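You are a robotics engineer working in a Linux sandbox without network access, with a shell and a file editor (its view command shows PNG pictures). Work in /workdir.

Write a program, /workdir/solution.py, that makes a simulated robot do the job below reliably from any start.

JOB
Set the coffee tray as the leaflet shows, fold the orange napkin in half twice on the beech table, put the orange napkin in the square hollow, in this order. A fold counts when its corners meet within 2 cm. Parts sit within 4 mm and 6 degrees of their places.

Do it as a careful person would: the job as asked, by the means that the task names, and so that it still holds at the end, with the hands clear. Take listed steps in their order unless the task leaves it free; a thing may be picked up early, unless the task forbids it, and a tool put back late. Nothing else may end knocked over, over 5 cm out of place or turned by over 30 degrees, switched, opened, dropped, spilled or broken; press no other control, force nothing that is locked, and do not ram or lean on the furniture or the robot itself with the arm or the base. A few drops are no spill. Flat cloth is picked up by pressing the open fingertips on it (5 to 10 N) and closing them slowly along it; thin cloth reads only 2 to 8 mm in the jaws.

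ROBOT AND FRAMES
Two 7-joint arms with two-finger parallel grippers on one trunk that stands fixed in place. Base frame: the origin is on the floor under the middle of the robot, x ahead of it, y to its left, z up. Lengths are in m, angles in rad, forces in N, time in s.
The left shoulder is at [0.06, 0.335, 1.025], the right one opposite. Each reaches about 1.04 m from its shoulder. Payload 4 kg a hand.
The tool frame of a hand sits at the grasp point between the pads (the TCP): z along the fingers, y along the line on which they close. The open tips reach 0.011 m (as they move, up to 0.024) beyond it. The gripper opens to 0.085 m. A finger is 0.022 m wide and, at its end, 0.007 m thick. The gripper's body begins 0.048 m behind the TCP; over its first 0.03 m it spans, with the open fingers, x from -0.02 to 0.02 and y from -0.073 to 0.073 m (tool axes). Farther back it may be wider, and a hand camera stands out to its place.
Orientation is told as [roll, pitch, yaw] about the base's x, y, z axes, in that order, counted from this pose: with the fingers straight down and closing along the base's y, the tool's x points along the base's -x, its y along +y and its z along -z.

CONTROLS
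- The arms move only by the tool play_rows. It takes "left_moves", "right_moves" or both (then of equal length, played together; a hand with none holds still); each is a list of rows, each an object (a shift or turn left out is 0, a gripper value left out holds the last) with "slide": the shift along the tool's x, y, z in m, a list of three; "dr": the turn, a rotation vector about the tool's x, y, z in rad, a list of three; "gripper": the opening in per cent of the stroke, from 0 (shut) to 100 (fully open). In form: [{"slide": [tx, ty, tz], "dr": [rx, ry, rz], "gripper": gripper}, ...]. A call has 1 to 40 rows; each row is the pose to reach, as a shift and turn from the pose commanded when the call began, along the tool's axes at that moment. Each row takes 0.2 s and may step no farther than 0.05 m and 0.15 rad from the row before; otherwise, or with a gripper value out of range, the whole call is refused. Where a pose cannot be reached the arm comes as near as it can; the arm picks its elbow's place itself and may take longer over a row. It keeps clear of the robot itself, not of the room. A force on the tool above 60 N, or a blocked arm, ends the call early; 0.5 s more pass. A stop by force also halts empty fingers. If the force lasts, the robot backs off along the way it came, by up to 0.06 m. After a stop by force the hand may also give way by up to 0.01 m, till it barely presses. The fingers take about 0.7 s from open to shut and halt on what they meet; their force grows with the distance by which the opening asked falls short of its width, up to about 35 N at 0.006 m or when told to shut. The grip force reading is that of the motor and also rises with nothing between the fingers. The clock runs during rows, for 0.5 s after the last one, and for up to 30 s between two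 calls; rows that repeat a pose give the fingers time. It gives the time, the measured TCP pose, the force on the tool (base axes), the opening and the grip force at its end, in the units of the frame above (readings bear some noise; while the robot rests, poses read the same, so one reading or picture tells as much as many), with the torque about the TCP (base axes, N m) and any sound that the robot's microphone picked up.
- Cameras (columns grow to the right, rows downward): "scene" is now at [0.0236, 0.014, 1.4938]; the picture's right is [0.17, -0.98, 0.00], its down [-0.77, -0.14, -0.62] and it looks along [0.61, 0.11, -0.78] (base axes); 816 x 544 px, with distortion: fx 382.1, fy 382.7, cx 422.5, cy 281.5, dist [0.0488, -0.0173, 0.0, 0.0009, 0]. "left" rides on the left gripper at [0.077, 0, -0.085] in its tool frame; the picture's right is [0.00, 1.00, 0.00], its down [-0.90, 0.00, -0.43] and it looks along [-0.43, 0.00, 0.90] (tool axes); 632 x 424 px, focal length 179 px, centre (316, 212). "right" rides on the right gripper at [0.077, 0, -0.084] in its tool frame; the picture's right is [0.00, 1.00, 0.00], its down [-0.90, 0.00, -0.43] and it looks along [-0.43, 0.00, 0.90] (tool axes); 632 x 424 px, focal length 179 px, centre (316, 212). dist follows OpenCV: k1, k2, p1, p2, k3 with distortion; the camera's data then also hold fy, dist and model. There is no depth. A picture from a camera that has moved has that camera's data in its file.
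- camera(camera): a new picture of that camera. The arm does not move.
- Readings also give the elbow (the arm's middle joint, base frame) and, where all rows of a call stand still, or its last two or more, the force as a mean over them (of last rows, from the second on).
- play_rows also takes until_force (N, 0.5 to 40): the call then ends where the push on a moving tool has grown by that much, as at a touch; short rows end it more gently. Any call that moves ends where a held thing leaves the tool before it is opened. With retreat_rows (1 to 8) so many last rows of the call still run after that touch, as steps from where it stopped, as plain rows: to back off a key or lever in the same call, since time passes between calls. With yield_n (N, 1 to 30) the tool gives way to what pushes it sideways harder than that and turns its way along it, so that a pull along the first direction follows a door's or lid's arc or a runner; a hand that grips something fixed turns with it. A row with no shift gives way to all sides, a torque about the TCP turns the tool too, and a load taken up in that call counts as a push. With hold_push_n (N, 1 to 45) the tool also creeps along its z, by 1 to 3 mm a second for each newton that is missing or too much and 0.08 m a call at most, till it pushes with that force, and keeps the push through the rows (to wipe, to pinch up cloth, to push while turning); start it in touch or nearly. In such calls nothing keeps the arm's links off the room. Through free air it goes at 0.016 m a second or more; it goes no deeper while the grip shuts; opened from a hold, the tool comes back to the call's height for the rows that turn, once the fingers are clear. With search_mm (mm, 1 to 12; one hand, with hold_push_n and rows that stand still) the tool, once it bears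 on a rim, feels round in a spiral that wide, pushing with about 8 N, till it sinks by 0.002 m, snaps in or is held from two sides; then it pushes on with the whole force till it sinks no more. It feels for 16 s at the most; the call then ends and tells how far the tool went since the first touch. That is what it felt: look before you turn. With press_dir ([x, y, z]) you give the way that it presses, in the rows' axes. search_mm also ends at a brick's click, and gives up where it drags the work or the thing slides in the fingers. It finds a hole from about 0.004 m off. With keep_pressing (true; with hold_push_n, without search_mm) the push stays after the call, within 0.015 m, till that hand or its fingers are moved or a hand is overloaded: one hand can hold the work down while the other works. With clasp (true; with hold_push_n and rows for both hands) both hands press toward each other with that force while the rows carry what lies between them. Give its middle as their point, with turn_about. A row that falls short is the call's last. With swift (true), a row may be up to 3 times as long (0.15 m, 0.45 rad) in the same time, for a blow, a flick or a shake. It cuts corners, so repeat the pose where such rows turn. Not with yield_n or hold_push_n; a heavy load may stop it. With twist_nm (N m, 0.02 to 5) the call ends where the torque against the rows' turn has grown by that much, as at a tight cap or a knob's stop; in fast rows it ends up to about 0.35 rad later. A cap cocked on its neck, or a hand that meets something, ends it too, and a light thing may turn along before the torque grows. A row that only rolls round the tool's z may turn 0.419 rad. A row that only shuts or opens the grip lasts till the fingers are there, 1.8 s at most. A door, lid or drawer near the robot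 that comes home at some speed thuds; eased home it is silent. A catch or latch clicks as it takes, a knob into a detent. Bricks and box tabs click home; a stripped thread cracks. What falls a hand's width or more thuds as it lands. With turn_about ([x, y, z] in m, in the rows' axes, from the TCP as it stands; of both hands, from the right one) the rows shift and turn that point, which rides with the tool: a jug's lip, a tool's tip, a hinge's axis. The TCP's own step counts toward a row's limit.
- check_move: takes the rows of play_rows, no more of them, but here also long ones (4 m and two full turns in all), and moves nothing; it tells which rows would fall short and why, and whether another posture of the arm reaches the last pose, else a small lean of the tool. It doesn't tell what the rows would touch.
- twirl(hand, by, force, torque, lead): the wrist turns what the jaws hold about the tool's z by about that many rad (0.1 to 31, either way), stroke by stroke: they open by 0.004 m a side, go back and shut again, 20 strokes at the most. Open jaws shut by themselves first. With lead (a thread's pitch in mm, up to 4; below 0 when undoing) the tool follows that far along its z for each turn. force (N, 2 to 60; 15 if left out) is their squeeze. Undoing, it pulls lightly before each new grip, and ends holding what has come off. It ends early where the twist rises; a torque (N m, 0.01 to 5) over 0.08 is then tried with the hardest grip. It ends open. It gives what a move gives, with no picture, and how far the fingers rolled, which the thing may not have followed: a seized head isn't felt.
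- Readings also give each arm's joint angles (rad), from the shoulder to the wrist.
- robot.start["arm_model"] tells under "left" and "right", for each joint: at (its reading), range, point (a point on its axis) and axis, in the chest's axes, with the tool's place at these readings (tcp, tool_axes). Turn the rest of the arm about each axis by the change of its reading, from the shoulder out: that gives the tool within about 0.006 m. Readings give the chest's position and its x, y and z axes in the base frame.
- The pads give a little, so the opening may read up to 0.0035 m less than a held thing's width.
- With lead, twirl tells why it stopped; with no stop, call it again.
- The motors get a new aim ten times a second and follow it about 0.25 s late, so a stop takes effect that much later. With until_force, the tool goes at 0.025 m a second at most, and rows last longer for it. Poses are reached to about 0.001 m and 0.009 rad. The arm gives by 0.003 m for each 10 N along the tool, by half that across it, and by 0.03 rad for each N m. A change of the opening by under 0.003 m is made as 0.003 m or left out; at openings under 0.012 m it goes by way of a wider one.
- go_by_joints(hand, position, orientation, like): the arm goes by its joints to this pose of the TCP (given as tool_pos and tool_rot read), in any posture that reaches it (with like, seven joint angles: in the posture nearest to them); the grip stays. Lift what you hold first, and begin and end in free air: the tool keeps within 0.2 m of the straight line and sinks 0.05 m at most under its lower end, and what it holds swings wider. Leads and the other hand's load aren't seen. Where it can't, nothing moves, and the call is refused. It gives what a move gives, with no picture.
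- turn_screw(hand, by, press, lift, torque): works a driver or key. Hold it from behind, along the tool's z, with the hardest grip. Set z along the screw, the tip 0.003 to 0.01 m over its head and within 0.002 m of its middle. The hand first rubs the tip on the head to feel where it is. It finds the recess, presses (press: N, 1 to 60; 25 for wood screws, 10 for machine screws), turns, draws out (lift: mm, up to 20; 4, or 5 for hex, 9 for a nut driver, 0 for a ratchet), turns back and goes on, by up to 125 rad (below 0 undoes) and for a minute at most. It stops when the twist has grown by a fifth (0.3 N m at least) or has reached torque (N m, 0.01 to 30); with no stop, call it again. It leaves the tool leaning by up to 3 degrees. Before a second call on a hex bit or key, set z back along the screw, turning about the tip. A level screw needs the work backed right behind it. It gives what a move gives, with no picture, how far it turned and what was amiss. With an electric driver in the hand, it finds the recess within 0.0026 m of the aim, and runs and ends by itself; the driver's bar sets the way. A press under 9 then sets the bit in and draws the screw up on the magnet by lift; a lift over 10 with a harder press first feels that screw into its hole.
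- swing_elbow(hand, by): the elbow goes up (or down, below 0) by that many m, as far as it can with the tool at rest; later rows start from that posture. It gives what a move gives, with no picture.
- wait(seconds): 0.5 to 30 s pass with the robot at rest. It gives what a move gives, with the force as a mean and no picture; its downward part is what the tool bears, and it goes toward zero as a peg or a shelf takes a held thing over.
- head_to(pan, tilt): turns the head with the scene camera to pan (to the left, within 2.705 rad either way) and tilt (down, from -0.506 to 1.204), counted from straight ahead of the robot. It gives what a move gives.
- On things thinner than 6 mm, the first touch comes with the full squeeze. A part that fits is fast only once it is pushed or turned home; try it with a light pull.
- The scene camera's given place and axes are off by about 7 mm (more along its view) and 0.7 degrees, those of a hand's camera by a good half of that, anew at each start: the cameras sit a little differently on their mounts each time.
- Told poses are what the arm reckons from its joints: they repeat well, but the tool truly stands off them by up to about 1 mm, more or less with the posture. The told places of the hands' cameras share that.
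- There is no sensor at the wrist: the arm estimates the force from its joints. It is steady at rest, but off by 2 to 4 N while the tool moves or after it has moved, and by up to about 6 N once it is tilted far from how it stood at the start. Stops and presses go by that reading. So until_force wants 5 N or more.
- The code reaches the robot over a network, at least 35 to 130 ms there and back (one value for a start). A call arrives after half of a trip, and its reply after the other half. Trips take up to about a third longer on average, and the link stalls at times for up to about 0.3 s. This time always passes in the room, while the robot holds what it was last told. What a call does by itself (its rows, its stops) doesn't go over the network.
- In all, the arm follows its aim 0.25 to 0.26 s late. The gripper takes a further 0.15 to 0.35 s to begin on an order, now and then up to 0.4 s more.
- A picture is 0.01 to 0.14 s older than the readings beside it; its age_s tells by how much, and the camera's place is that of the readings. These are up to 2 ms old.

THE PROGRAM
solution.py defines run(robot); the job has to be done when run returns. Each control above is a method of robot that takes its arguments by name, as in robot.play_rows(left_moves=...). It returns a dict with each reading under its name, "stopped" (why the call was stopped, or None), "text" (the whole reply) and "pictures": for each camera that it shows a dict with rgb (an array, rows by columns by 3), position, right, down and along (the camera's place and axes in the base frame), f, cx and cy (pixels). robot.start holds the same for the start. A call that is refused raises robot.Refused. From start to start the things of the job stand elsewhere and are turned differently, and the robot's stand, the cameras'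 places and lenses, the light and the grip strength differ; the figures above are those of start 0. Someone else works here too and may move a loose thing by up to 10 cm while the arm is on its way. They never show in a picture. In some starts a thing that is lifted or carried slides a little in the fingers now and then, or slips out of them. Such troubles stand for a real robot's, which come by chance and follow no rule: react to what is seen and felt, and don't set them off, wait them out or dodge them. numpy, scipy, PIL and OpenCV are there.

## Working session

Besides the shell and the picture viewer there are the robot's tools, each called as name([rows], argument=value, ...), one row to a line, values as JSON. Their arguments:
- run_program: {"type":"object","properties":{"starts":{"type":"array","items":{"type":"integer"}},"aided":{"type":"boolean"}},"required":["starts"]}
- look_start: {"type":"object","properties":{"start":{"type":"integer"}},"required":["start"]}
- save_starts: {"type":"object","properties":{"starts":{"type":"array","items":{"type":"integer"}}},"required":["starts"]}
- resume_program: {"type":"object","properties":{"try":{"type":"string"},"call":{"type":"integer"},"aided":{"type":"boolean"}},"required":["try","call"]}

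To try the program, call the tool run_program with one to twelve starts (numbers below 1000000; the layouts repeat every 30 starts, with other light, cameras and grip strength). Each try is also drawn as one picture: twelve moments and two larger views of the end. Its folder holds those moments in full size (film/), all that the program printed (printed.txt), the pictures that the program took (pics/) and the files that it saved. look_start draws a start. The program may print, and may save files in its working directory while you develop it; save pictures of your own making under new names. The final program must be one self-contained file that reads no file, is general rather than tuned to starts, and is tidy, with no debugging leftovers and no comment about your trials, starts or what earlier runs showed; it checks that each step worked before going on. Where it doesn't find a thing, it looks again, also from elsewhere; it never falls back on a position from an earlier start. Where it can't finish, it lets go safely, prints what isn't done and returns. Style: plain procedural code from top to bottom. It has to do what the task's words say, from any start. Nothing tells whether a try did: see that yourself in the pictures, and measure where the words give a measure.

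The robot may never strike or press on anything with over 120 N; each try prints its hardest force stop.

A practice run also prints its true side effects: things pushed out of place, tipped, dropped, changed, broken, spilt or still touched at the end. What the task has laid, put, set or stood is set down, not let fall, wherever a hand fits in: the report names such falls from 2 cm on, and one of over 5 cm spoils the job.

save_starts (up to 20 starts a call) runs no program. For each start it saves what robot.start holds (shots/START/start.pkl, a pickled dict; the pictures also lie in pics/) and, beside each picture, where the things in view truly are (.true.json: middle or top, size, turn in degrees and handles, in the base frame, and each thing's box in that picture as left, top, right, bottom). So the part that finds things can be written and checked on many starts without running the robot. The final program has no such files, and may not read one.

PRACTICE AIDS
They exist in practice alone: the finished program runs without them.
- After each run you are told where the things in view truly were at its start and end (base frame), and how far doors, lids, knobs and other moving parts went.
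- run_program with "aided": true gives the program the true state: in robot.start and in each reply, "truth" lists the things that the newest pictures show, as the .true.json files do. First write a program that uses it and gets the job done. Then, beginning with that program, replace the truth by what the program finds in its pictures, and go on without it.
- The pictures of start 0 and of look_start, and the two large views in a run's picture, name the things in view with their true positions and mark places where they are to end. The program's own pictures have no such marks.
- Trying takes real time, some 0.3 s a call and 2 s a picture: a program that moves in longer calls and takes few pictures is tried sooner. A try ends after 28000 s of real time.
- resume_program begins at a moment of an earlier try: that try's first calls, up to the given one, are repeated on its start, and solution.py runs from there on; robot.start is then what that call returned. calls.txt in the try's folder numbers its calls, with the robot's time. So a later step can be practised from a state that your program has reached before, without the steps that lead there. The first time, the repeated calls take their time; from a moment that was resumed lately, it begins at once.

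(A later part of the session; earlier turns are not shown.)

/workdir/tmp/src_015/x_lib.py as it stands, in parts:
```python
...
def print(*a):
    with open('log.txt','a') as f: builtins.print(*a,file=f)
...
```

```bash
cd /workdir && cat src/x7.py src/x10.py src/z_dev.py; sed -n 1,110p src/b_things.py; cat tmp/res.sh tmp/kin.sh tmp/lg.sh tmp/fe.py
```

```text
TRACE = 'lift_by_tip lift_by_edge pinch stretch draw_out lies_open reach_under clamp slide_napkin take_side fold_in_half put_napkin rest_both'.split()
V = {}
def true_corners(): return np.array([to_frame(c) for c in TRUTH['orange napkin']['own_corners']]) * 1000
def set_order():
    c = true_corners(); near = np.argsort(c[:, 0]); tr, tl = sorted(near[:2], key=lambda i: c[i, 1]); br, bl = sorted(near[2:], key=lambda i: c[i, 1])
    world['order'] = [bl, tl, tr, br]; log('RESULT spread', c[world['order']].round().astype(int).tolist())
def result(tag, *extra):
    c = true_corners()[world.get('order', [0, 1, 2, 3])]
    log('RESULT', tag, c[0].round().astype(int).tolist(), *[(a - b).round().astype(int).tolist() for a, b in ((c[1], c[0]), (c[2], c[3]), (c[3], c[0]))], 'max %d' % max(np.linalg.norm(a - b) for a in c for b in c), 'top %d' % (1000 * TRUTH['orange napkin']['top_z'] - 740), *[(1000 * e).round().astype(int).tolist() for e in extra])
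def late(): return time.time() - T0 > 2200
def cycle(outline):
    set_order()
    if not fold_in_half(outline, 0, 0.009): return log('RESULT failed 1')
    outline = see_napkin(); result('fold1', sides_of(outline))
    if not fold_in_half(outline, 1, 0.012): return log('RESULT failed 2')
    outline = see_napkin(); result('fold2', sides_of(outline))
    if not put_napkin(outline): return log('RESULT failed 3')
    outline = see_hollow(); result('put', sides_of(outline)); return outline
def run(robot):
    world.clear()
    world.update(robot=robot, now=robot.start, axes=LEVEL, origin=TABLE_HEIGHT * UP, set={}, heap=np.zeros((0, 3)))
    survey(); k = int(os.getcwd().split('start')[-1]) if 'start' in os.getcwd() else layout(robot)
    k = STARTS.index(k) if k in STARTS else k
    keep = {n: world[n] for n in SECTIONS if n in world}; pts = []
    for n in SECTIONS: world[n] = seat(n), LEVEL; pts.append(placed(world[n], SURFACES[n]))
    world.update(keep); world['heap'] = np.vstack(pts)
    V.update(variant(k)); log('RESULT', V)
    for rep in range(6):
        rest_both(); world.pop('order', None)
        outline = spread_napkin()
        if outline is None: return
        outline = cycle(outline)
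        if outline is None: continue
        if time.time() - T0 > 1700: return
        c = corners_of(outline)[0]
        if not pinch(plan_pinch({'right': c[0] * 0.8 + c[2] * 0.2}, {'right': 0.8}), (0.025, 0.03)): return
        draw_out()
STARTS = [0, 1, 5, 6, 8, 10, 11, 13, 14, 19, 22, 26]
def variant(k): return {'narrow': (0.265, 0.24)[k % 2], 'press': 5, 'left inset': 0.022, 'apex': (0.12, 0.135, 0.105)[k % 3], 'low': 0.03}


TRACE = 'fold_in_half put_napkin reach_under clamp let_slide slide_napkin'.split()
V = {'narrow': 0.265, 'press': 5, 'left inset': 0.022, 'apex': 0.12, 'low': 0.03}
def result(*a): pass
def late(): return False
def run(robot):
    world.clear()
    world.update(robot=robot, now=robot.start, axes=LEVEL, origin=np.array([0.478, {0: 0.13, 10: 0.23, 19: 0.08, 11: 0.18}[layout(robot)], 0.74]), set={}, heap=np.zeros((0, 3)))
    world['tray'] = np.array([0.202, -0.3, 0.0]), LEVEL; world['blue tray'] = np.array([0.2, 0.33, 0.0]), LEVEL; pts = []
    for n in SECTIONS: world[n] = seat(n), LEVEL
    G = globals(); _play = play
    def p(*a, **k):
        r = _play(*a, **k); log('      J', *[np.round(world['now'][h + '_joint angles'], 1).tolist() for h in a[0]]); return r
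    G['play'] = p; G['look'] = lambda h: None; G['holding'] = lambda: list(HANDS); G['width'] = lambda h: 0.002
    def box(x0, x1, y0, y1): G['napkin_outline'] = lambda *a: rectangle(np.array([x1 - x0, y1 - y0]), 0.0015)[0] + [(x0 + x1) / 2, (y0 + y1) / 2, 0]
    box(0.02, 0.31, -0.145, 0.145); rest_both(); fold_in_half(see_napkin(), 0, 0.009)
    box(0.02, 0.17, -0.145, 0.145); o = see_napkin(); box(0.02, 0.31, -0.074, 0.074); fold_in_half(o, 1, 0.012)
    box(0.02, 0.17, -0.074, 0.074); put_napkin(see_napkin()); see_hollow()


# ---- practice only
import pickle, time, functools, traceback
np.set_printoptions(suppress=True, linewidth=250, precision=4)
REC = []; TRUTH = {}; DEPTH = [0]; T0 = time.time(); NPIC = [0]
NAMES={'holder':'copper cup holder','cup':'porcelain cup','dome':'copper dome','tumbler':'teal tumbler','dish':'brass sweet dish','sweet':'pink sweet','lid':'brass dish lid','tray':'walnut coffee tray','blue tray':'blue cup tray'}
def log(*a):
    with open('log.txt', 'a') as f: print(' ' * DEPTH[0], *a, file=f)
def brief(x):
    if isinstance(x, np.ndarray):
        if x.shape == (3, 3): return 'R(h%.2f t%.2f)' % (np.arctan2(x[1, 0], x[0, 0]), np.arccos(min(1, abs(x[2, 2]))))
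        return str(x.round(4).tolist()) if x.size <= 12 else f'<{x.shape}>'
    if isinstance(x, dict): return '<view>' if 'rgb' in x else '{' + ', '.join(f'{k}:{brief(v)}' for k, v in x.items()) + '}'
    if isinstance(x, (list, tuple)): return '(' + ', '.join(brief(v) for v in x[:8]) + ')'
    if isinstance(x, (float, np.floating)): return '%.4f' % x
    return str(x)
class Spy:
    def __init__(s, r): s.r = r; s.start = r.start; s.Refused = r.Refused; s.keep('start', {}, r.start)
    def keep(s, n, kw, out):
        o = dict(out); o['pictures'] = {c: {**p, 'rgb': cv2.imencode('.png', p['rgb'])[1]} for c, p in (out.get('pictures') or {}).items()}
        REC.append(1)
        with open('rec.pkl', 'ab') as f: pickle.dump((n, kw, o), f)
        for t in out.get('truth') or []:
            old = TRUTH.get(t['name']); TRUTH[t['name']] = t
            if t['name'] in NAMES.values() and 'origin' in world and (old is None or np.abs(np.subtract(old['centre'], t['centre'])).max() > 0.0005 or old['tilt'] != t['tilt']):
                log('   TRUE', t['name'], to_frame(t['centre'])[:2], 'foot %.3f' % (t['foot_top_z'][0] - 0.74), 'tilt', t['tilt'], 'yaw', t['yaw'])
            if 'napkin' in t['name'] and 'origin' in world and (old is None or np.abs(np.subtract(old['own_corners'], t['own_corners'])).max() > 0.002):
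                log('   TRUE napkin', [(to_frame(c) * 1000).round().astype(int).tolist() for c in t['own_corners']], t.get('lies_open'), 'top %.3f' % (t['top_z'] - 0.74), {k: v for k, v in t.items() if k not in ('name','centre','corners','top_z','own_corners','lies_open','box')})
    def __getattr__(s, n):
        def call(**kw):
            out = getattr(s.r, n)(**kw)
            if n == 'camera': log(f'#{len(REC)} cam', kw['camera'])
            elif n != 'wait' and 'clock' in out:
                hs = [h for h in HANDS if h + '_moves' in kw]; old = world['now']; world['now'] = out; txt = []
                for h in hs:
                    p, A = pose(h); world['now'] = old; p0, A0 = pose(h); world['now'] = out
                    miss = np.linalg.norm(p0 + A0 @ kw[h + '_moves'][-1].get('slide', [0, 0, 0]) - p)
                    txt.append(f"{h[0].upper()}{len(kw[h + '_moves'])} {(p * 1000).round(1).tolist()} {brief(A)} F{np.round(out[h + '_ft_force']).astype(int).tolist()} w{out[h + '_width'] * 1000:.1f}" + (f' MISS{miss * 1000:.0f}' if miss > 0.004 else ''))
                world['now'] = old
                extra = [l for l in out['text'].split('\n') if not l.startswith(('left_', 'right_', 'chest', 'head', 'clock')) and l.strip() and 'joints allow' not in l]
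                log(f"#{len(REC)} t{out['clock']:.0f}/{time.time() - T0:.0f}", n if n != 'play_rows' else '', *txt, ' '.join(extra)[:260])
            s.keep(n, kw, out)
            return out
        return call
def traced(f):
    @functools.wraps(f)
    def g(*a, **k):
        quiet = f.__name__.startswith(('find_', 'see_', 'plan_', 'relay', 'has_'))
        if not quiet: log('>', f.__name__, brief(a), brief(k) if k else '')
        world.pop('score', None); DEPTH[0] += 1
        if not quiet:
            with open('worlds.pkl', 'ab') as fh: pickle.dump((len(REC), f.__name__, {k: v for k, v in world.items() if k not in ('robot', 'now')}), fh)
        out = f(*a, **k); DEPTH[0] -= 1
        name = next((x for x in a if isinstance(x, str) and x in NAMES), None)
        log('<', f.__name__, name or '', brief(out), brief(world.pop('score', '')), brief(world[name]) if name in world and quiet else '')
        return out
    return g
for _n in 'find_table find_mount take_stock find_tray find_part set_part plan_carry relay_spot pick put_in_seat see_tray see_seat lower see_seated find_fallen search_for plan_righting has_slid'.split() + globals().get('TRACE', []):
    if _n in globals(): globals()[_n] = traced(globals()[_n])
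import os
SIG = {(0.5321, 0.5318, 0.4581, -0.0395): 0, (0.4877, 0.4111, 0.3763, -0.0158): 1, (0.557, 0.4305, 0.4473, -0.1064): 2, (0.454, -0.07, 0.4972, -0.5646): 3, (0.4483, 0.4238, 0.5316, -0.1119): 4, (0.3026, 0.7392, 0.4592, -0.0259): 5, (0.5453, 0.4393, 0.536, -0.0886): 6, (0.4837, 0.3988, 0.3735, -0.0432): 7, (0.4726, 0.3909, 0.4577, -0.0445): 8, (0.4383, 0.4483, 0.5377, -0.0792): 9, (0.4758, 0.5836, 0.3759, -0.0078): 10, (0.436, 0.5259, 0.3764, 0.0143): 11, (0.4613, 0.4244, 0.376, 0.0011): 12, (0.4925, 0.3036, 0.5251, -0.1391): 13, (0.4586, 0.4407, 0.4561, -0.0567): 14, (0.4638, 0.4221, 0.376, -0.0069): 15, (0.4807, 0.533, 0.4547, -0.0653): 16, (0.4822, 0.4008, 0.3738, -0.0413): 17, (0.5636, 0.4211, 0.4557, -0.0604): 18, (0.541, 0.4205, 0.445, -0.1151): 19, (0.316, 0.7266, 0.4545, -0.0708): 20, (0.5723, 0.4314, 0.3749, -0.0295): 21, (0.456, 0.2956, 0.4529, -0.0807): 22, (0.4974, 0.4645, 0.4567, -0.0538): 23, (0.4939, 0.4715, 0.4508, -0.0891): 24, (0.3042, 0.7347, 0.4524, -0.0825): 25, (0.4972, 0.5655, 0.3755, 0.0183): 26, (0.5086, 0.3667, 0.3749, -0.0309): 27, (0.5183, 0.4683, 0.3761, -0.0107): 28, (0.4942, 0.4519, 0.3751, -0.0297): 29}
def layout(robot): return SIG[min(SIG, key=lambda k: np.abs(np.subtract(k, list(robot.start['left_tool_pos'][:2]) + list(robot.start['right_tool_pos'][:2]))).sum())]
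_run = run
def run(robot):
    log(os.getcwd(), layout(robot))
    try: _run(Spy(robot))
    except Exception: log(traceback.format_exc()); print(traceback.format_exc()[-600:])
    print('real', round(time.time() - T0), 'clock', world['now']['clock'])


# ---------------------------------------------------------------- the things

TABLE_HEIGHT = 0.74
TABLE_SIZE = np.array([0.79, 1.19])
BLUE_TRAY_SIZE = np.array([0.25, 0.26])
TRAY_SIZE = np.array([0.3, 0.204])
TRAY_TOP = 0.016
HOLLOW_FLOOR = 0.008
SQUARE_MIDDLE = np.array([-0.048, 0.0, HOLLOW_FLOOR])
SQUARE_SIZE = np.array([0.188, 0.188])
# x, y and radius of the round hollows, in the coffee tray's frame.
HOLLOWS = {"holder": (0.0984, 0.066, 0.019), "tumbler": (0.0984, 0.004, 0.023), "dish": (0.0984, -0.0625, 0.027)}

# Ranges of log red/green, log green/blue and log brightness, counted from the table's own tint.
TINTS = {"holder": ((0.35, 0.0, -1.5), (1.9, 0.75, 0.1)), "cup": ((-0.28, -0.4, -2.2), (-0.04, -0.07, 0.5)),
         "dome": ((0.14, -0.02, -0.55), (0.75, 0.45, 0.35)), "tumbler": ((-2.0, -0.5, -1.6), (-0.5, 0.3, 0.1)),
         "dish": ((0.05, 0.45, -1.5), (0.85, 1.9, 0.25)), "sweet": ((-0.08, -0.52, -0.5), (0.33, -0.17, 0.5)),
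         "lid": ((-0.1, 0.33, -0.5), (0.24, 1.1, 0.4)), "blue tray": ((-0.65, -0.75, -1.6), (-0.24, -0.35, -0.1)),
         "tray": ((0.0, -0.25, -2.2), (0.35, 0.15, -0.35)), "napkin": ((0.22, 0.05, -0.6), (1.2, 1.0, 0.4)),
         "sheen": ((0.02, 0.17, 0.1), (1.2, 1.0, 0.7)), "table": ((-0.1, -0.13, -0.6), (0.15, 0.25, 0.5))}

# The parts in the leaflet's order. Each is round: its section is given as (radius, height) in mm.
SECTIONS = {
    "holder": [(0, 0), (17, 0), (17, 9), (23.5, 10), (26.7, 19), (28.5, 38), (25.5, 38), (24, 14), (0, 14)],
    "cup": [(0, 0), (20.5, 0), (22.5, 3), (23.5, 42), (20.3, 42), (19.3, 3), (0, 3)],
    "dome": [(0, 0), (18, 0), (18, 6), (24.8, 6), (23.5, 9.5), (20, 14.5), (14, 20), (5, 24), (3.5, 26), (6, 28.5),
             (7, 32), (6.5, 35.5), (3.5, 38), (0, 39)],
    "tumbler": [(0, 0), (21.3, 0), (25, 75), (22.5, 75), (19.5, 10.5), (0, 10.5)],
    "dish": [(0, 0), (25, 0), (25, 9), (27.5, 12), (29.4, 34), (26, 34), (21, 9), (0, 9)],
    "sweet": [(0, 0), (19, 0), (19.2, 14.5), (17.5, 16), (0, 16)],
    "lid": [(0, 0), (24, 0), (24, 6), (29.3, 7), (29, 8.5), (18, 11.5), (4, 14), (4, 22), (8, 24), (8, 30), (5, 32),
            (0, 32)]}
SECTIONS = {name: np.array(section) / 1000 for name, section in SECTIONS.items()}
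# The tilts at which a part that has fallen over can come to rest.
LYING_TILTS = {"holder": (1.1, 1.5, np.pi), "cup": (1.55, np.pi), "dome": (2.15,), "tumbler": (1.52, np.pi),
               "dish": (1.48, np.pi), "sweet": (1.57,), "lid": (2.35,)}
# What a part sits in, how high over that thing's foot, and how far it sinks in.
SEATS = {"holder": ("tray", HOLLOW_FLOOR, 0.008), "cup": ("holder", 0.014, 0.024), "dome": ("cup", 0.036, 0.006),
         "tumbler": ("tray", HOLLOW_FLOOR, 0.008), "dish": ("tray", HOLLOW_FLOOR, 0.008),
         "sweet": ("dish", 0.009, 0.025), "lid": ("dish", 0.028, 0.006)}
LEVEL = np.eye(3)
SLIDE = np.eye(6)[:2] * 0.01
SLIDE_AND_SPIN = np.eye(6)[[0, 1, 5]] * [[0.01], [0.01], [0.05]]
ANY_WAY = np.diag([0.01, 0.01, 0.01, 0.1, 0.1, 0.1])


def ring(count):
    return np.array([direction(angle) for angle in np.arange(count) * 2 * np.pi / count])


def rectangle(size, step=0.006):
    """Points round a rectangle about the origin, with their tangents."""
    corners = np.array([[1, 1, 0], [-1, 1, 0], [-1, -1, 0], [1, -1, 0]]) * at_height(size, 0) / 2
    sides = [np.linspace(a, b, int(np.linalg.norm(b - a) / step) + 1)[1:-1]
             for a, b in zip(corners, np.roll(corners, -1, 0))]
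    return np.vstack(sides), np.vstack([unit(np.gradient(side, axis=0)) for side in sides])


def placed(place, points):
    return place[0] + points @ place[1].T


def outside_by(place, size, points, middle=np.zeros(3)):
    """How far points lie outside a rectangle; below zero within it."""
    return (np.abs((points - placed(place, middle)) @ place[1])[..., :2] - size / 2).max(-1)


def tinted(view, name, points):
    """At each point: whether the view shows the thing's tint there, and whether it shows the point at all."""
    low, high = np.array(TINTS[name]) + world["table tint"][view["camera"]]
    pixels = project(view, points)
    seen = sample(view["free"], pixels)
    return seen * sample(cv2.inRange(view["tint"], low, high), pixels) / 255, seen


def tint_map(views, name, points):
    """The share of the views that show the thing's tint at each point; steep views count most."""
    hits, total = 0.0, 1e-3
    for view in views:
        weight = unit(view["position"] - points)[..., 2] ** 4
        hit, seen = tinted(view, name, points)
        hits, total = hits + weight * hit, total + weight * seen
    return hits / total


def best_rectangle(evidence, points, size, angles, allowed=True):
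    """The place of the rectangle that has most evidence inside and least around it, and its score."""
    step = points[1, 0, 0] - points[0, 0, 0]
    span = np.arange(-(half := int(np.linalg.norm(size) / 2 / step) + 6), half + 1) * step
    best = (-np.inf, None)
    for angle in angles:
        gap = outside_by((np.zeros(3), turn(angle * UP)), size, grid(span, span, [0.0])[:, :, 0]) / step
        inner, outer = (gap < 0) * (1 + 4.0 * (gap > -6)), 1.0 * ((gap > 0) & (gap < 6))
        scores = cv2.filter2D(evidence.astype(np.float32), -1, inner / inner.sum() - outer / outer.sum(),
                              borderType=cv2.BORDER_CONSTANT) * allowed
        if scores.max() > best[0]:
            best = scores.max(), (at_height(points.reshape(-1, 3)[scores.argmax()], 0), turn(angle * UP))
    return best[::-1]


def table_grid(step, z):
    return grid(np.arange(-0.04, 0.5, step), np.arange(-0.62, 0.62, step), [z])[:, :, 0]


def set_frame(table, views=()):
    """Move the frame to the middle of the table's front edge, and the views with it."""
    middle, axes = table
    origin = middle - axes[:, 0] * TABLE_SIZE[0] / 2
for d in $(ls -d runs/$1_start* | sort -V); do echo "== ${d#runs/}"; awk '/^ *#[0-9]+/{match($0,/#[0-9]+/); k=substr($0,RSTART,RLENGTH)} /> lift_by_tip/{m=m "1"} /> lift_by_edge/{m=m "2"} /> turn_over/{m=m "T"} /RESULT|Error/{print k, m, $0; m=""}' $d/log.txt | sed 's/  *RESULT//; s/, /,/g; s/: division by zero//' | cut -c1-150; done
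for d in runs/$1_start*; do echo == $d; grep -v TRUE $d/log.txt | sed -n '/> fold_in_half/,$p' | sed -e ':a;N;$!ba;s/\n  *J / J/g' | sed 's/ F\[[^]]*\]//g;s/ t[0-9]*\/[0-9]* //;s/hand out of reach, approached as far as the arm can//;s/ (1 is at the shoulder)//g' | grep "${2:-.}" | cut -c1-300; done
awk -v a=$3 -v b=$4 '/^ *#[0-9]+/{match($0,/#[0-9]+/); k=substr($0,RSTART+1,RLENGTH-1)+0} k>=a&&k<=b' runs/$1_start$2/log.txt | grep -v " cam " | cut -c1-${5:-200}
# true corners at the steps of each fold
import sys,glob,re,ast,numpy as np
for d in sorted(glob.glob(f'/workdir/runs/{sys.argv[1]}_start*'),key=lambda d:int(d.split('start')[-1])):
    if sys.argv[3:] and d.split('start')[-1] not in sys.argv[3:]: continue
    L=[l.strip() for l in open(d+'/log.txt')]; C=None; on=False
    for i,l in enumerate(L):
        if l.startswith('TRUE napkin'): C=np.array(ast.literal_eval(l[12:l.index(']]')+2]))
        if l.startswith('> fold_in_half'): q=l.split('>, ')[1][0]; on=q in sys.argv[2]
        if l.startswith('> put_napkin'): q='p'; on=q in sys.argv[2]
        if not on: continue
        f=lambda a:str(np.array(a).round().astype(int).tolist()).replace(' ','')
        if l.startswith('> take_side'):
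            a=ast.literal_eval(l[12:]); o=np.argsort(C[:,0]); H=sorted(o[:2],key=lambda j:-C[j,1]); T=sorted(o[2:],key=lambda j:-C[j,1])
            print(d.split('/')[-1],'fold',q,'seen',f(np.array(a[:2])[:,:2]*1000),'true',f(C[H]),end=' '); w=[]
        if l.startswith('< clamp'): w.append(re.findall(r' w([\d.]+)',[x for x in L[i-3:i] if x[0]=='#'][-1])[0])
        if l.startswith('< take_side'): print('clamped',f(C[H]),'wR,L',*w)
        if l.startswith('RESULT trail'): print('    ',l[7:],'true',f(C[T]))
        if l.startswith('> let_slide'): print('     low held',f(C[H]),'trail',f(C[T]),end=' ')
        if l.startswith('RESULT fold') or l.startswith('RESULT put'): print('end',f(C[H]),f(C[T])); on=False
```

```bash
cd /workdir && grep -h "MISS" runs/036_start*/log.txt | grep -v "MISS[0-9] \|MISS[0-9]$" | sed 's/ F\[[^]]*\]//g' | cut -c1-420 | head -24; python3 - <<'E'
import pickle
f=open('/workdir/runs/036_start0/rec.pkl','rb'); n,kw,o=pickle.load(f)
print([j['range'] for j in o['arm_model']['left']['joints']] if 'joints' in o['arm_model']['left'] else o['arm_model']['left'])
E
```

```text
    #64 t115/389  L23 [50.1, 94.7, 345.3] R(h-1.57 t0.65) w1.6 MISS67 R23 [51.1, -75.7, 346.0] R(h1.57 t0.65) w1.9 MISS67 stopped in row 8 (left hand): the force on the tool changed by as much as was asked; the commanded pose now lies on the row's line, as far along as the tool got
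   #87 t166/597  L15 [48.0, 133.9, 346.8] R(h-1.58 t0.32) w2.6 MISS13 R15 [45.7, -117.1, 346.8] R(h1.59 t0.33) w2.6 MISS12 
   #94 t177/645  L4 [250.8, 131.4, 39.1] R(h-1.57 t0.35) w2.6 MISS17 R4 [247.1, -120.3, 37.2] R(h1.58 t0.33) w1.9 MISS11 stops so far: 1 stopped in row 4 (left hand): the arm was blocked; the commanded pose is now the measured one
    #109 t212/803  L10 [49.2, 121.2, 345.2] R(h-1.57 t0.36) w3.2 MISS33 R10 [49.2, -101.9, 347.0] R(h1.57 t0.36) w1.9 MISS34 stops so far: 1 stopped in row 4 (left hand): the force on the tool changed by as much as was asked; the commanded pose now lies on the row's line, as far along as the tool got
    #154 t291/1144  L6 [51.5, 139.7, 346.2] R(h-1.57 t0.31) w1.9 MISS14 R6 [49.8, -120.9, 347.2] R(h1.57 t0.31) w1.6 MISS14 stops so far: 1 stopped in row 5 (left hand): the force on the tool changed by as much as was asked; the commanded pose now lies on the row's line, as far along as the tool got
    #291 t551/1960  L40 [-10.7, 80.3, 28.7] R(h0.70 t1.45) w53.1 MISS34 stops so far: 1
    #292 t552/1965  L11 [-7.0, 86.1, 28.7] R(h0.77 t1.44) w55.7 MISS27 stops so far: 2, the hardest at 60 N stopped in row 3 (left hand): the force on the tool passed its limit at 60 N (the readings are from after the stop); the commanded pose is now the measured one
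   #296 t560/1990  L17 [-29.4, 155.3, 77.9] R(h0.77 t1.04) w14.1 MISS102 R17 [-60.3, -83.2, 77.1] R(h1.65 t0.88) w14.4 MISS98 left hand out of reach, approached as far as the arm can: row 7 (row 7: joint 5, 7 at its end (1 is at the shoulder); short by 0.004 m and 0.035 rad) stops so far: 2, the hardest at 60 N
  #297 t561/1992  L20 [-30.1, 156.0, 81.4] R(h0.77 t1.04) w84.8 MISS276 R20 [-59.5, -83.1, 111.0] R(h1.64 t0.87) w85.1 MISS566 left hand out of reach, approached as far as the arm can: row 1 (row 1: joint 5, 7 at its end (1 is at the shoulder); short by 0.029 m and 0.0 rad) stops so far: 2, the hardest at 60 N
   #310 t603/2105  L11 [178.4, 93.7, 173.0] R(h-1.67 t0.42) w0.0 MISS217 R11 [66.5, -22.0, 171.9] R(h1.28 t0.40) w1.6 MISS193 stops so far: 2, the hardest at 60 N stopped in row 4 (left hand): the held thing left the tool; the commanded pose is now the measured one
   #63 t102/331  L11 [135.3, 103.0, 194.7] R(h-1.68 t0.42) w1.7 MISS174 R11 [91.7, -74.9, 180.9] R(h1.33 t0.47) w1.7 MISS172 right hand out of reach, approached as far as the arm can: row 5 (row 5: joint 7 at its end (1 is at the shoulder); short by 0.016 m and 0.087 rad)
    #64 t104/341  L12 [135.1, 126.0, 194.7] R(h-1.69 t0.43) w1.7 MISS24 R12 [92.2, -101.6, 180.5] R(h1.32 t0.48) w1.7 MISS20 stopped in row 9 (right hand): the force on the tool changed by as much as was asked; the commanded pose now lies on the row's line, as far along as the tool got
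   #66 t106/346  L16 [119.1, 124.1, 219.9] R(h-1.67 t0.42) w1.7 MISS203 R16 [91.9, -102.4, 183.5] R(h1.32 t0.46) w1.7 MISS166 right hand out of reach, approached as far as the arm can: row 1 (row 1: joint 7 at its end (1 is at the shoulder); short by 0.026 m and 0.052 rad)
   #67 t106/350  L4 [140.0, 120.6, 202.3] R(h-1.64 t0.40) w1.7 MISS83 R4 [91.8, -102.6, 183.4] R(h1.32 t0.46) w1.7 MISS114 right hand out of reach, approached as far as the arm can: row 1 (row 1: joint 7 at its end (1 is at the shoulder); short by 0.029 m and 0.07 rad)
   #70 t109/359  L7 [155.7, 118.2, 178.0] R(h-1.63 t0.40) w1.7 MISS175 R7 [93.2, -103.7, 181.1] R(h1.32 t0.46) w1.7 MISS217 right hand out of reach, approached as far as the arm can: row 1 (row 1: joint 7 at its end (1 is at the shoulder); short by 0.029 m and 0.052 rad)
   #72 t111/365  L4 [170.5, 119.1, 178.6] R(h-1.63 t0.39) w20.4 MISS45 R4 [98.3, -104.2, 182.0] R(h1.30 t0.46) w20.4 MISS55 right hand out of reach, approached as far as the arm can: row 1 (row 1: joint 7 at its end (1 is at the shoulder); short by 0.009 m and 0.017 rad)
   #73 t112/367  L3 [170.8, 119.4, 198.4] R(h-1.63 t0.39) w40.3 MISS40 R3 [99.3, -105.1, 196.0] R(h1.30 t0.46) w40.3 MISS46 right hand out of reach, approached as far as the arm can: row 1 (row 1: joint 7 at its end (1 is at the shoulder); short by 0.006 m and 0.0 rad)
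    #86 t145/466  L17 [49.4, 96.6, 346.2] R(h-1.58 t0.53) w2.1 MISS57 R17 [48.3, -90.7, 346.3] R(h1.58 t0.53) w2.1 MISS56 stopped in row 5 (right hand): the force on the tool changed by as much as was asked; the commanded pose now lies on the row's line, as far along as the tool got
    #111 t199/680  L9 [49.8, 136.1, 346.8] R(h-1.57 t0.34) w2.1 MISS13 R9 [49.1, -131.6, 346.6] R(h1.57 t0.33) w2.1 MISS11 stopped in row 9 (left hand): the force on the tool changed by as much as was asked; the commanded pose now lies on the row's line, as far along as the tool got
    #305 t560/1785  L17 [49.9, 92.2, 346.3] R(h-1.58 t0.52) w2.1 MISS60 R17 [49.5, -89.3, 347.1] R(h1.57 t0.53) w1.7 MISS59 stopped in row 5 (right hand): the force on the tool changed by as much as was asked; the commanded pose now lies on the row's line, as far along as the tool got
    #333 t609/1986  L14 [49.8, 107.0, 344.9] R(h-1.58 t0.45) w1.7 MISS43 R14 [49.6, -102.9, 346.3] R(h1.57 t0.44) w2.3 MISS42 stopped in row 5 (left hand): the force on the tool changed by as much as was asked; the commanded pose now lies on the row's line, as far along as the tool got
    #357 t660/2155  L7 [49.8, 123.9, 346.3] R(h-1.57 t0.30) w2.1 MISS23 R7 [49.0, -118.8, 346.5] R(h1.57 t0.30) w2.7 MISS24 stopped in row 4 (right hand): the force on the tool changed by as much as was asked; the commanded pose now lies on the row's line, as far along as the tool got
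    #64 t101/330  L27 [50.5, 96.3, 344.9] R(h-1.58 t0.70) w2.4 MISS59 R27 [49.8, -91.6, 346.1] R(h1.57 t0.71) w2.4 MISS59 stopped in row 15 (right hand): the force on the tool changed by as much as was asked; the commanded pose now lies on the row's line, as far along as the tool got
   #84 t134/447  L8 [361.3, 78.9, 28.2] R(h-0.97 t0.50) w3.2 R8 [113.2, 87.9, 27.6] R(h0.98 t0.52) w2.0 MISS13 
{'at': [0.00698, 0.57945, 0.73182, 1.31388, -0.38135, 1.38858, -2.43159], 'range': [[-3.05433, 3.05433], [-2.19911, 2.19911], [-3.05433, 3.05433], [0.03491, 2.53073], [-3.05433, 3.05433], [-2.04204, 2.04204], [-3.05433, 3.05433]], 'point': [[0.06, 0.33, -0.1284], [0.06, 0.3354, 0.0], [0.1753, 0.3409, 0.176], [0.294, 0.3354, 0.3498], [0.453, 0.4642, 0.3096], [0.5321, 0.532, 0.2904], [0.5321, 0.5318, 0.1229]], 'axis': [[0.0, 0.0, -1.0], [0.0071, 1.0, 0.0], [0.5475, -0.0039, 0.8368], [-0.5539, 0.7479, 0.3659], [0.7457, 0.6411, -0.1814], [-0.6519, 0.7583, 0.0], [-0.0002, -0.0002, -1.0]], 'slides': [False, False, False, False, False, False, False], 'tcp': [0.5321, 0.5318, -0.0191], 'tool_axes': [[-1.0, -0.0001, 0.0002], [-0.0001, 1.0, -0.0002], [-0.0002, -0.0002, -1.0]]}
```

```bash
cd /workdir && sed -n 110,333p src/b_things.py | grep -n "^def \|^[A-Z_]* =" ; sed -n '/^def find_heap/,/^def /p;/^def ground_height/,/^def /p;/^def find_tray/,/^def /p' src/b_things.py; cat tmp/dev.py | head -60; cat tmp/t43.py
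```

```text
7:def find_table(view):
20:def settle_table(views):
27:def table_tint(views):
38:def tray_outline(eye):
49:def clearest(views, point):
56:def best_shift(view, outline, place, reach, step):
65:def best_of(choices):
70:def find_tray(views, name):
85:def find_heap(views):
94:def ground_height(points):
101:def seat(name):
106:def part_outline(name, eye, above=-1.0):
136:def part_middle(name):
142:def part_surface(name):
150:SURFACES = {name: part_surface(name) for name in SECTIONS}
153:def resting(name, spot, axes):
158:def blob_score(views, name, middles):
172:def settle_part(views, name, place, freedom=SLIDE, hidden=-1.0):
182:def likely_spots(views, name, count):
194:def find_part(views, name):
202:def shows_crumbs(views, place):
209:def find_fallen(views, name, spots):
def find_tray(views, name):
    """Look for the coffee tray or the blue tray all over the table."""
    size = TRAY_SIZE if name == "tray" else BLUE_TRAY_SIZE
    points = table_grid(0.003, 0.012)
    place, score = best_rectangle(tint_map(views, name, points), points, size, np.radians(np.arange(-44, 45, 2)))
    if name == "tray" and score > 0.4:
        view = clearest(views, place[0])
        place, _ = best_of(best_shift(view, tray_outline, (place[0], turn(angle * UP) @ place[1]), 0.016, 0.002)
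                           for angle in np.arange(-0.06, 0.061, 0.015))
        place, score = fit_outline([view], tray_outline, place, SLIDE_AND_SPIN)
    if score > 0.4:
        world[name] = place
    return score > 0.4


def find_heap(views):
def find_heap(views):
    """Note the room that the crumpled napkin takes."""
    points = table_grid(0.006, 0.02)
    mask = cv2.morphologyEx((tint_map(views, "napkin", points) > 0.4).astype(np.uint8), cv2.MORPH_OPEN, np.ones((3, 3)))
    count, labels, stats, _ = cv2.connectedComponentsWithStats(cv2.dilate(mask, np.ones((5, 5))))
    if count > 1:
        world["heap"] = points[labels == 1 + stats[1:, cv2.CC_STAT_AREA].argmax()] + 0.04 * UP


def ground_height(points):
def ground_height(points):
    """The height of what a part would stand on at these points."""
    return np.select([outside_by(world["tray"], SQUARE_SIZE, points, SQUARE_MIDDLE) < 0,
                      outside_by(world["tray"], TRAY_SIZE, points) < 0,
                      outside_by(world["blue tray"], BLUE_TRAY_SIZE, points) < 0], [HOLLOW_FLOOR, TRAY_TOP, 0.004])


def seat(name):
import glob,pickle,time,sys
for f in sorted(glob.glob('/workdir/src/[a-w]_*.py')): exec(compile(open(f).read(),f,'exec'))
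np.set_printoptions(suppress=True,linewidth=200,precision=4)
def load9(s):
    p=pickle.load(open(f'/workdir/runs/009_start{s}/pics.pkl','rb')); world.update(axes=np.eye(3),origin=np.array([0,0,0.74])); V={}; th={}
    for n,q in p.items():
        world['now']=q['state']; V[n]=make_view(n[:-1],q); th.update({t['name']:t for t in q['truth']})
    for h in HANDS:
        v0=V[h+'0']; A=v0['axes'].T@v0['tool'][1]; b=v0['axes'].T@(v0['tool'][0]-v0['position'])
        for n,v in V.items():
            if n.startswith(h): v['tool']=v['position']+v['axes']@b,v['axes']@A
    return V,th
import json
def load_shot(s):
    st=pickle.load(open(f'/workdir/shots/{s}/start.pkl','rb')); world.update(axes=np.eye(3),origin=np.array([0,0,0.74]),now=st); th={}
    for f in glob.glob(f'/workdir/shots/{s}/pics/*.true.json'): th.update({t['name']:t for t in json.load(open(f))['things']})
    return {c:make_view(c,p) for c,p in st['pictures'].items()},th
NAMES={'holder':'copper cup holder','cup':'porcelain cup','dome':'copper dome','tumbler':'teal tumbler','dish':'brass sweet dish','sweet':'pink sweet','lid':'brass dish lid','tray':'walnut coffee tray','blue tray':'blue cup tray'}
def draw(view,pts,centre,half=45,zoom=4):
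    c=project(view,centre); M=np.array([[zoom,0,-zoom*(c[0]-half)],[0,zoom,-zoom*(c[1]-half)]],float)
    im=cv2.warpAffine(view['rgb'][...,::-1].copy(),M,(int(2*half*zoom),)*2,flags=cv2.INTER_CUBIC)
    for p in project(view,pts): cv2.circle(im,tuple(np.clip(M@[*p,1],-9999,9999).round().astype(int).tolist()),0,(0,255,0),-1)
    return im
def sheet(tiles,n,f='/workdir/tmp/a.png'):
    tiles=list(tiles)
    while len(tiles)%n: tiles.append(tiles[0]*0)
    cv2.imwrite(f,np.vstack([np.hstack(tiles[i:i+n]) for i in range(0,len(tiles),n)]))
def yaw(R): return round(np.degrees(np.arctan2(R[1,0],R[0,0])),1)
def loads(f):
    out=[]
    with open(f,'rb') as fh:
        while True:
            try: out.append(pickle.load(fh))
            except EOFError: return out
def load_run(d):
    d=glob.glob(f'/workdir/runs/{d}')[0]
    return loads(d+'/rec.pkl'),loads(d+'/worlds.pkl')
def restore(run,k):
    rec,ws=run; w=([w for w in ws if w[0]<=k] or ws[:1])[-1][2]
    world.clear(); world.update(pickle.loads(pickle.dumps(w))); world['now']=[r[2] for r in rec[:k+1] if 'left_tool_pos' in r[2]][-1]
def truth_at(run,k):
    th={}
    for r in run[0][:k+1]: th.update({t['name']:t for t in r[2].get('truth') or []})
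    return th
def view_at(run,k,cal=True):
    rec=run[0]; c=rec[k][1]['camera']; p=dict(rec[k][2]['pictures'][c]); p['rgb']=cv2.imdecode(p['rgb'],1)
    old=world.get('now'); world['now']=[r[2] for r in rec[:k+1] if 'left_tool_pos' in r[2]][-1]
    v=make_view(c,p); world['now']=old
    return prepared(remounted(v,world['mount'].get(c,np.zeros(6)))) if cal else v
def cams(run): return [k for k,r in enumerate(run[0]) if r[0]=='camera']
exec(open('/workdir/tmp/strip.py').read().split("if __name__")[0])
n=int(sys.argv[1]); res=0.42*n/1700; T=[]
for name in sorted(glob.glob(f'/workdir/runs/{sys.argv[2]}_start*'),key=lambda d:int(d.split('start')[-1])):
    name=name.split('/')[-1]; run=load_run(name); G=groups(run); I=[i for i,g in enumerate(G) if len(g)==2]
    for i in I[int(sys.argv[3]):int(sys.argv[4])]:
        im=tile(run,G[i],G[i+1][0],res,name[9:],False,x0=-0.01,x1=0.41,y0=-0.19,y1=0.23); T.append(im)
        for c in truth_at(run,G[i][-1])['orange napkin']['own_corners']:
            c=to_frame(c); cv2.putText(im,'%d'%round(c[2]*1000),(int((0.23-c[1])/res)+3,int((0.41-c[0])/res)+12),0,0.35,(0,0,0))
sheet(T,n,'/workdir/tmp/a.jpg')
```

```bash
cd /workdir && grep -c "out of reach" runs/012_start*/log.txt; grep -h "out of reach" runs/012_start*/log.txt | sed 's/ F\[[^]]*\]//g' | cut -c1-300 | head; sed -n '/^def find_table/,/^def tray_outline/p' src/b_things.py; cat tmp/strip.py; sh tmp/res.sh 036 | head -70
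```

```text
runs/012_start0/log.txt:0
runs/012_start1/log.txt:0
runs/012_start11/log.txt:0
runs/012_start15/log.txt:0
runs/012_start16/log.txt:0
runs/012_start2/log.txt:4
runs/012_start4/log.txt:0
runs/012_start7/log.txt:0
runs/012_start8/log.txt:0
runs/012_start9/log.txt:0
 #309 t493/849  R27 [110.9, -264.8, 62.8] R(h2.29 t0.95) w58.0 MISS11 right hand out of reach, approached as far as the arm can: row 24 (row 24: the arm would meet the robot's body; short by 0.003 m and 0.14 rad)
  #310 t494/850  R5 [110.9, -264.6, 62.3] R(h2.29 t0.95) w58.0 MISS11 right hand out of reach, approached as far as the arm can: row 1 (row 1: the arm would meet the robot's body; short by 0.003 m and 0.122 rad)
  #311 t495/852  R4 [110.9, -264.7, 62.3] R(h2.29 t0.95) w57.6 MISS15 right hand out of reach, approached as far as the arm can: row 1 (row 1: the arm would meet the robot's body; short by 0.004 m and 0.122 rad)
  #312 t496/854  R11 [110.9, -264.6, 62.3] R(h2.29 t0.95) w57.6 MISS20 right hand out of reach, approached as far as the arm can: row 2 (row 2: the arm would meet the robot's body; short by 0.004 m and 0.087 rad)
def find_table(view):
    """Look for the table from the head; it is brighter and yellower than the room."""
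    points = grid(np.arange(-0.6, 1.7, 0.01), np.arange(-1.7, 1.7, 0.01), [0.0])[:, :, 0]
    tint = sample(view["tint"] - np.percentile(view["tint"], 25, (0, 1)), project(view, points))
    beech = np.clip(tint[..., 1] / 0.15 - 0.4, 0, 1) * np.clip(tint[..., 2] / 0.2, 0, 1)
    facing = np.arctan2(view["axes"][1, 2], view["axes"][0, 2])
    table, score = best_rectangle(beech, points, TABLE_SIZE, facing + np.radians(np.arange(-45, 46)))
    world["score"] = score
    if score > 0.2:
        set_frame(table)
    return score > 0.2


def settle_table(views):
    points = grid(np.arange(-0.1, 0.5, 0.004), np.arange(-0.7, 0.7, 0.004), [0.0])[:, :, 0]
    near = np.linalg.norm(points - [TABLE_SIZE[0] / 2, 0, 0], axis=-1) < 0.1
    angles = np.radians(np.arange(-5, 5.1, 0.5))
    set_frame(best_rectangle(tint_map(views, "table", points), points, TABLE_SIZE, angles, near)[0], views)


def table_tint(views):
    tints = []
    for view in views:
        points = table_grid(0.01, 0.0)[6:, 4:-4].reshape(-1, 3)
        pixels = project(view, points[np.argsort(np.linalg.norm(points - view["position"], axis=1))[:2500]])
        tint = sample(view["tint"], pixels[sample(view["free"], pixels) > 0.99])
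        if len(tint):
            tints.append(np.median(tint[tint[:, 2] > np.percentile(tint[:, 2], 90) - 0.3], 0))
    return np.median(tints, 0)


def tray_outline(eye):
exec(open('/workdir/tmp/dev.py').read())
def top(V,res,z=0.003,x0=-0.04,x1=0.42,y0=-0.23,y1=0.27):
    P=grid(np.arange(x1,x0,-res),np.arange(y1,y0,-res),[z])[:,:,0]; im=0;W=1e-6
    for v in V:
        px=project(v,P); w=(unit(v['position']-P)[...,2]**12*sample(v['free'],px))[...,None]; im=im+w*sample(v['rgb'],px); W=W+w
    return np.clip(im/W,0,255).astype(np.uint8)[...,::-1].copy(),lambda p:(int(round((y1-p[1])/res)),int(round((x1-p[0])/res)))
def groups(run,first=29):
    G=[]
    for k in cams(run):
        if k<first or run[0][k][1]['camera']=='scene': continue
        if G and k-G[-1][-1]==2: G[-1].append(k)
        else: G.append([k])
    return G
def tile(run,g,nxt,res,tag,line=True,**kw):
    restore(run,max(g[-1],40)); V=[view_at(run,k) for k in g]; im,px=top(V,res,**kw)
    if line:
        for p in napkin_outline(V)[::3]: cv2.circle(im,px(p),0,(0,255,0))
    t=truth_at(run,g[-1]).get('orange napkin')
    for i,c in enumerate(t['own_corners'] if t else []): cv2.circle(im,px(to_frame(c)),3,[(255,0,0),(255,255,255)][i%2],1)
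    for k in range(g[-1],nxt):
        n,kw,o=run[0][k]
        if 'hold_push_n' in kw:
            for h in HANDS:
                if h+'_moves' in kw:
                    world['now']=o; p,A=pose(h); p=p+0.024*A[:,2]
                    cv2.line(im,px(p-0.02*A[:,1]),px(p+0.02*A[:,1]),(0,0,0),1); cv2.putText(im,'%.1f'%(run[0][min(k+1,len(run[0])-1)][2].get(h+'_width',0)*1000),px(p+[0.02,-0.015,0]),0,0.35,(255,255,0))
    cv2.putText(im,f'{tag}#{g[0]}',(2,10),0,0.38,(0,0,0)); return im
if __name__=='__main__':
    n=int(sys.argv[2]); res=0.5*n/1700; T=[]
    for s in sys.argv[3:]:
        s,*sel=s.split(':'); run=load_run(f'{sys.argv[1]}_start{s}'); G=groups(run)
        for i,g in enumerate(G):
            if sel and not int(sel[0])<=g[0]<=int(sel[-1]): continue
            T.append(tile(run,g,G[i+1][0] if i+1<len(G) else len(run[0]),res,s,n>6))
    sheet(T,n,'/workdir/tmp/a.jpg')
== 036_start0
#28 {'narrow': 0.265,'press': 5,'left inset': 0.022,'apex': 0.12,'low': 0.03}
#219 12222222 spread [[370,138,14],[97,163,1],[84,-129,1],[361,-145,11]]
#228 slid [294,135,15] [-271,12,-14] [-280,1,-11] [10,-282,-3] max 406 top 19 [293,294,290,287]
#244 trail [17.  6.] 0.087 294
#263 fold1 [25,146,10] [31,6,-6] [2,7,1] [-15,-286,-9] max 295 top 19 [292,144,299,141]
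#272 slid [16,-50,10] [-3,29,-5] [-7,3,1] [282,-56,-9] max 297 top 18 [138,299,149,301]
#281 slid [19,-58,9] [-4,30,-5] [-7,3,1] [279,-47,-8] max 293 top 17 [139,294,149,305]
#296 failed 2
#328 2 ZeroDivisionError
== 036_start1
#28 {'narrow': 0.24,'press': 5,'left inset': 0.022,'apex': 0.135,'low': 0.03}
#128 1222 spread [[320,139,18],[37,104,1],[78,-183,1],[262,-124,7]]
#137 slid [303,142,17] [-283,-14,-16] [-188,-47,-5] [-78,-255,-11] max 402 top 21 [293,228,296,289]
#153 trail [11. -1.] 0.086 295
#158 trail [40.  1.] 0.08 295
#176 fold1 [34,147,1] [33,8,1] [8,8,0] [4,-289,8] max 298 top 15 [293,144,303,155]
#185 slid [-11,-36,0] [7,33,2] [-1,15,0] [268,-112,9] max 298 top 15 [158,290,157,300]
#194 slid [6,-77,1] [-1,33,1] [-1,15,0] [256,-65,8] max 275 top 19 [161,272,153,303]
#203 slid [6,-78,1] [-1,33,1] [-1,15,0] [256,-64,8] max 275 top 19 [161,273,155,304]
#212 slid [10,-82,1] [-2,33,1] [-1,15,0] [252,-60,8] max 270 top 20 [162,269,153,302]
#228 trail [ 24. -13.] -0.144 173
#246 fold2 [29,-92,9] [84,123,1] [-13,54,0] [3,-7,-8] max 153 top 26 [176,141,170,142]
#271 put [88,-388,15] [131,123,13] [19,152,1] [0,-8,-6] max 186 top 39 [170,141,182,156]
#374 222 ZeroDivisionError
== 036_start5
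#28 {'narrow': 0.265,'press': 5,'left inset': 0.022,'apex': 0.105,'low': 0.03}
#85 12 spread [[300,154,8],[55,171,1],[42,-120,2],[288,-137,4]]
#94 slid [272,141,8] [-243,7,-7] [-245,11,-3] [1,-293,-4] max 386 top 14 [288,262,293,259]
#110 trail [  9. -13.] 0.066 297
#115 trail [ 26. -16.] 0.134 299
#133 fold1 [17,130,1] [36,5,0] [16,11,7] [-19,-296,-3] max 306 top 15 [297,146,301,158]
#142 slid [14,-82,1] [-5,35,0] [-10,18,3] [293,-31,0] max 305 top 15 [161,297,150,308]
#158 trail [-3. -4.] 0.076 180
#163 trail [14. -7.] -0.043 180
#181 fold2 [24,-88,3] [21,36,0] [-9,63,-1] [-9,-8,1] max 63 top 19 [179,142,179,147]
#206 put [99,-386,11] [29,35,0] [6,141,-5] [-11,-8,2] max 141 top 29 [169,144,185,153]
== 036_start6
#28 {'narrow': 0.24,'press': 5,'left inset': 0.022,'apex': 0.12,'low': 0.03}
#298 12222222222 spread [[300,116,1],[89,180,1],[79,-113,2],[345,-128,14]]
#307 slid [234,79,1] [-211,56,0] [-275,0,-12] [67,-239,13] max 405 top 18 [297,273,295,238]
#323 trail [  7. -22.] 0.043 296
#328 trail [ 46. -22.] 0.053 299
#346 fold1 [43,111,2] [30,16,6] [25,11,2] [-12,-283,-1] max 302 top 16 [295,142,304,151]
#355 slid [25,-80,1] [-14,31,8] [-10,25,2] [281,-35,0] max 302 top 15 [151,297,152,303]
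#371 trail [ 6. -7.] 0.048 151
#376 trail [32. -5.] 0.094 151
#394 fold2 [38,-86,7] [-5,36,0] [18,7,-4] [-18,2,-2] max 36 top 20 [156,153,156,148]
#419 put [189,-199,7] [-7,2,-1] [32,123,-9] [-94,-172,14] max 196 top 56 [246,124,167,156]
== 036_start8
#28 {'narrow': 0.265,'press': 5,'left inset': 0.022,'apex': 0.135,'low': 0.03}
#132 1222 spread [[269,89,23],[87,168,1],[135,-114,6],[258,-59,6]]
#141 slid [182,28,22] [-168,103,-21] [-129,-40,0] [-29,-146,-16] max 289 top 27 [285,206,217,262]
#157 trail [35. -6.] 0.048 290
#176 fold1 [37,141,9] [0,-5,1] [5,0,3] [-11,-290,-5] max 290 top 13 [289,142,299,148]
#185 slid [12,-79,9] [5,0,0] [-1,7,3] [292,-19,-5] max 292 top 14 [147,295,149,302]
#202 trail [89. 17.] 0.0 51
#222 fold2 [-21,-80,-12] [4,4,3] [-1,7,3] [290,5,16] max 290 top 13 [146,288,120,287]
#234 slid [-21,-80,-12] [4,4,3] [-1,7,3] [290,5,16] max 290 top 13 [147,291,122,287]
#245 slid [-21,-80,-12] [4,4,3] [-1,7,3] [290,5,16] max 290 top 13 [147,288,143,287]
#256 slid [-21,-80,-12] [4,4,3] [-1,7,3] [290,5,16] max 290 top 13 [147,290,144,285]
#267 slid [-21,-80,-12] [4,4,3] [-1,7,3] [290,5,16] max 290 top 13 [147,288,142,294]
#292 put [-10,-117,1] [5,5,2] [-2,7,4] [287,50,3] max 291 top 13 [144,229,137,181]
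== 036_start10
#28 {'narrow': 0.24,'press': 5,'left inset': 0.022,'apex': 0.105,'low': 0.03}
#201 1222222 spread [[354,132,7],[71,152,1],[72,-137,9],[354,-141,9]]
#210 slid [305,128,7] [-282,12,-6] [-279,-1,0] [6,-277,2] max 408 top 14 [293,291,285,289]
#226 trail [11. -8.] 0.151 281
#231 trail [36. -4.] 0.172 286
#250 fold1 [35,135,7] [28,11,0] [17,9,7] [-28,-282,-4] max 298 top 16 [292,146,302,155]
```

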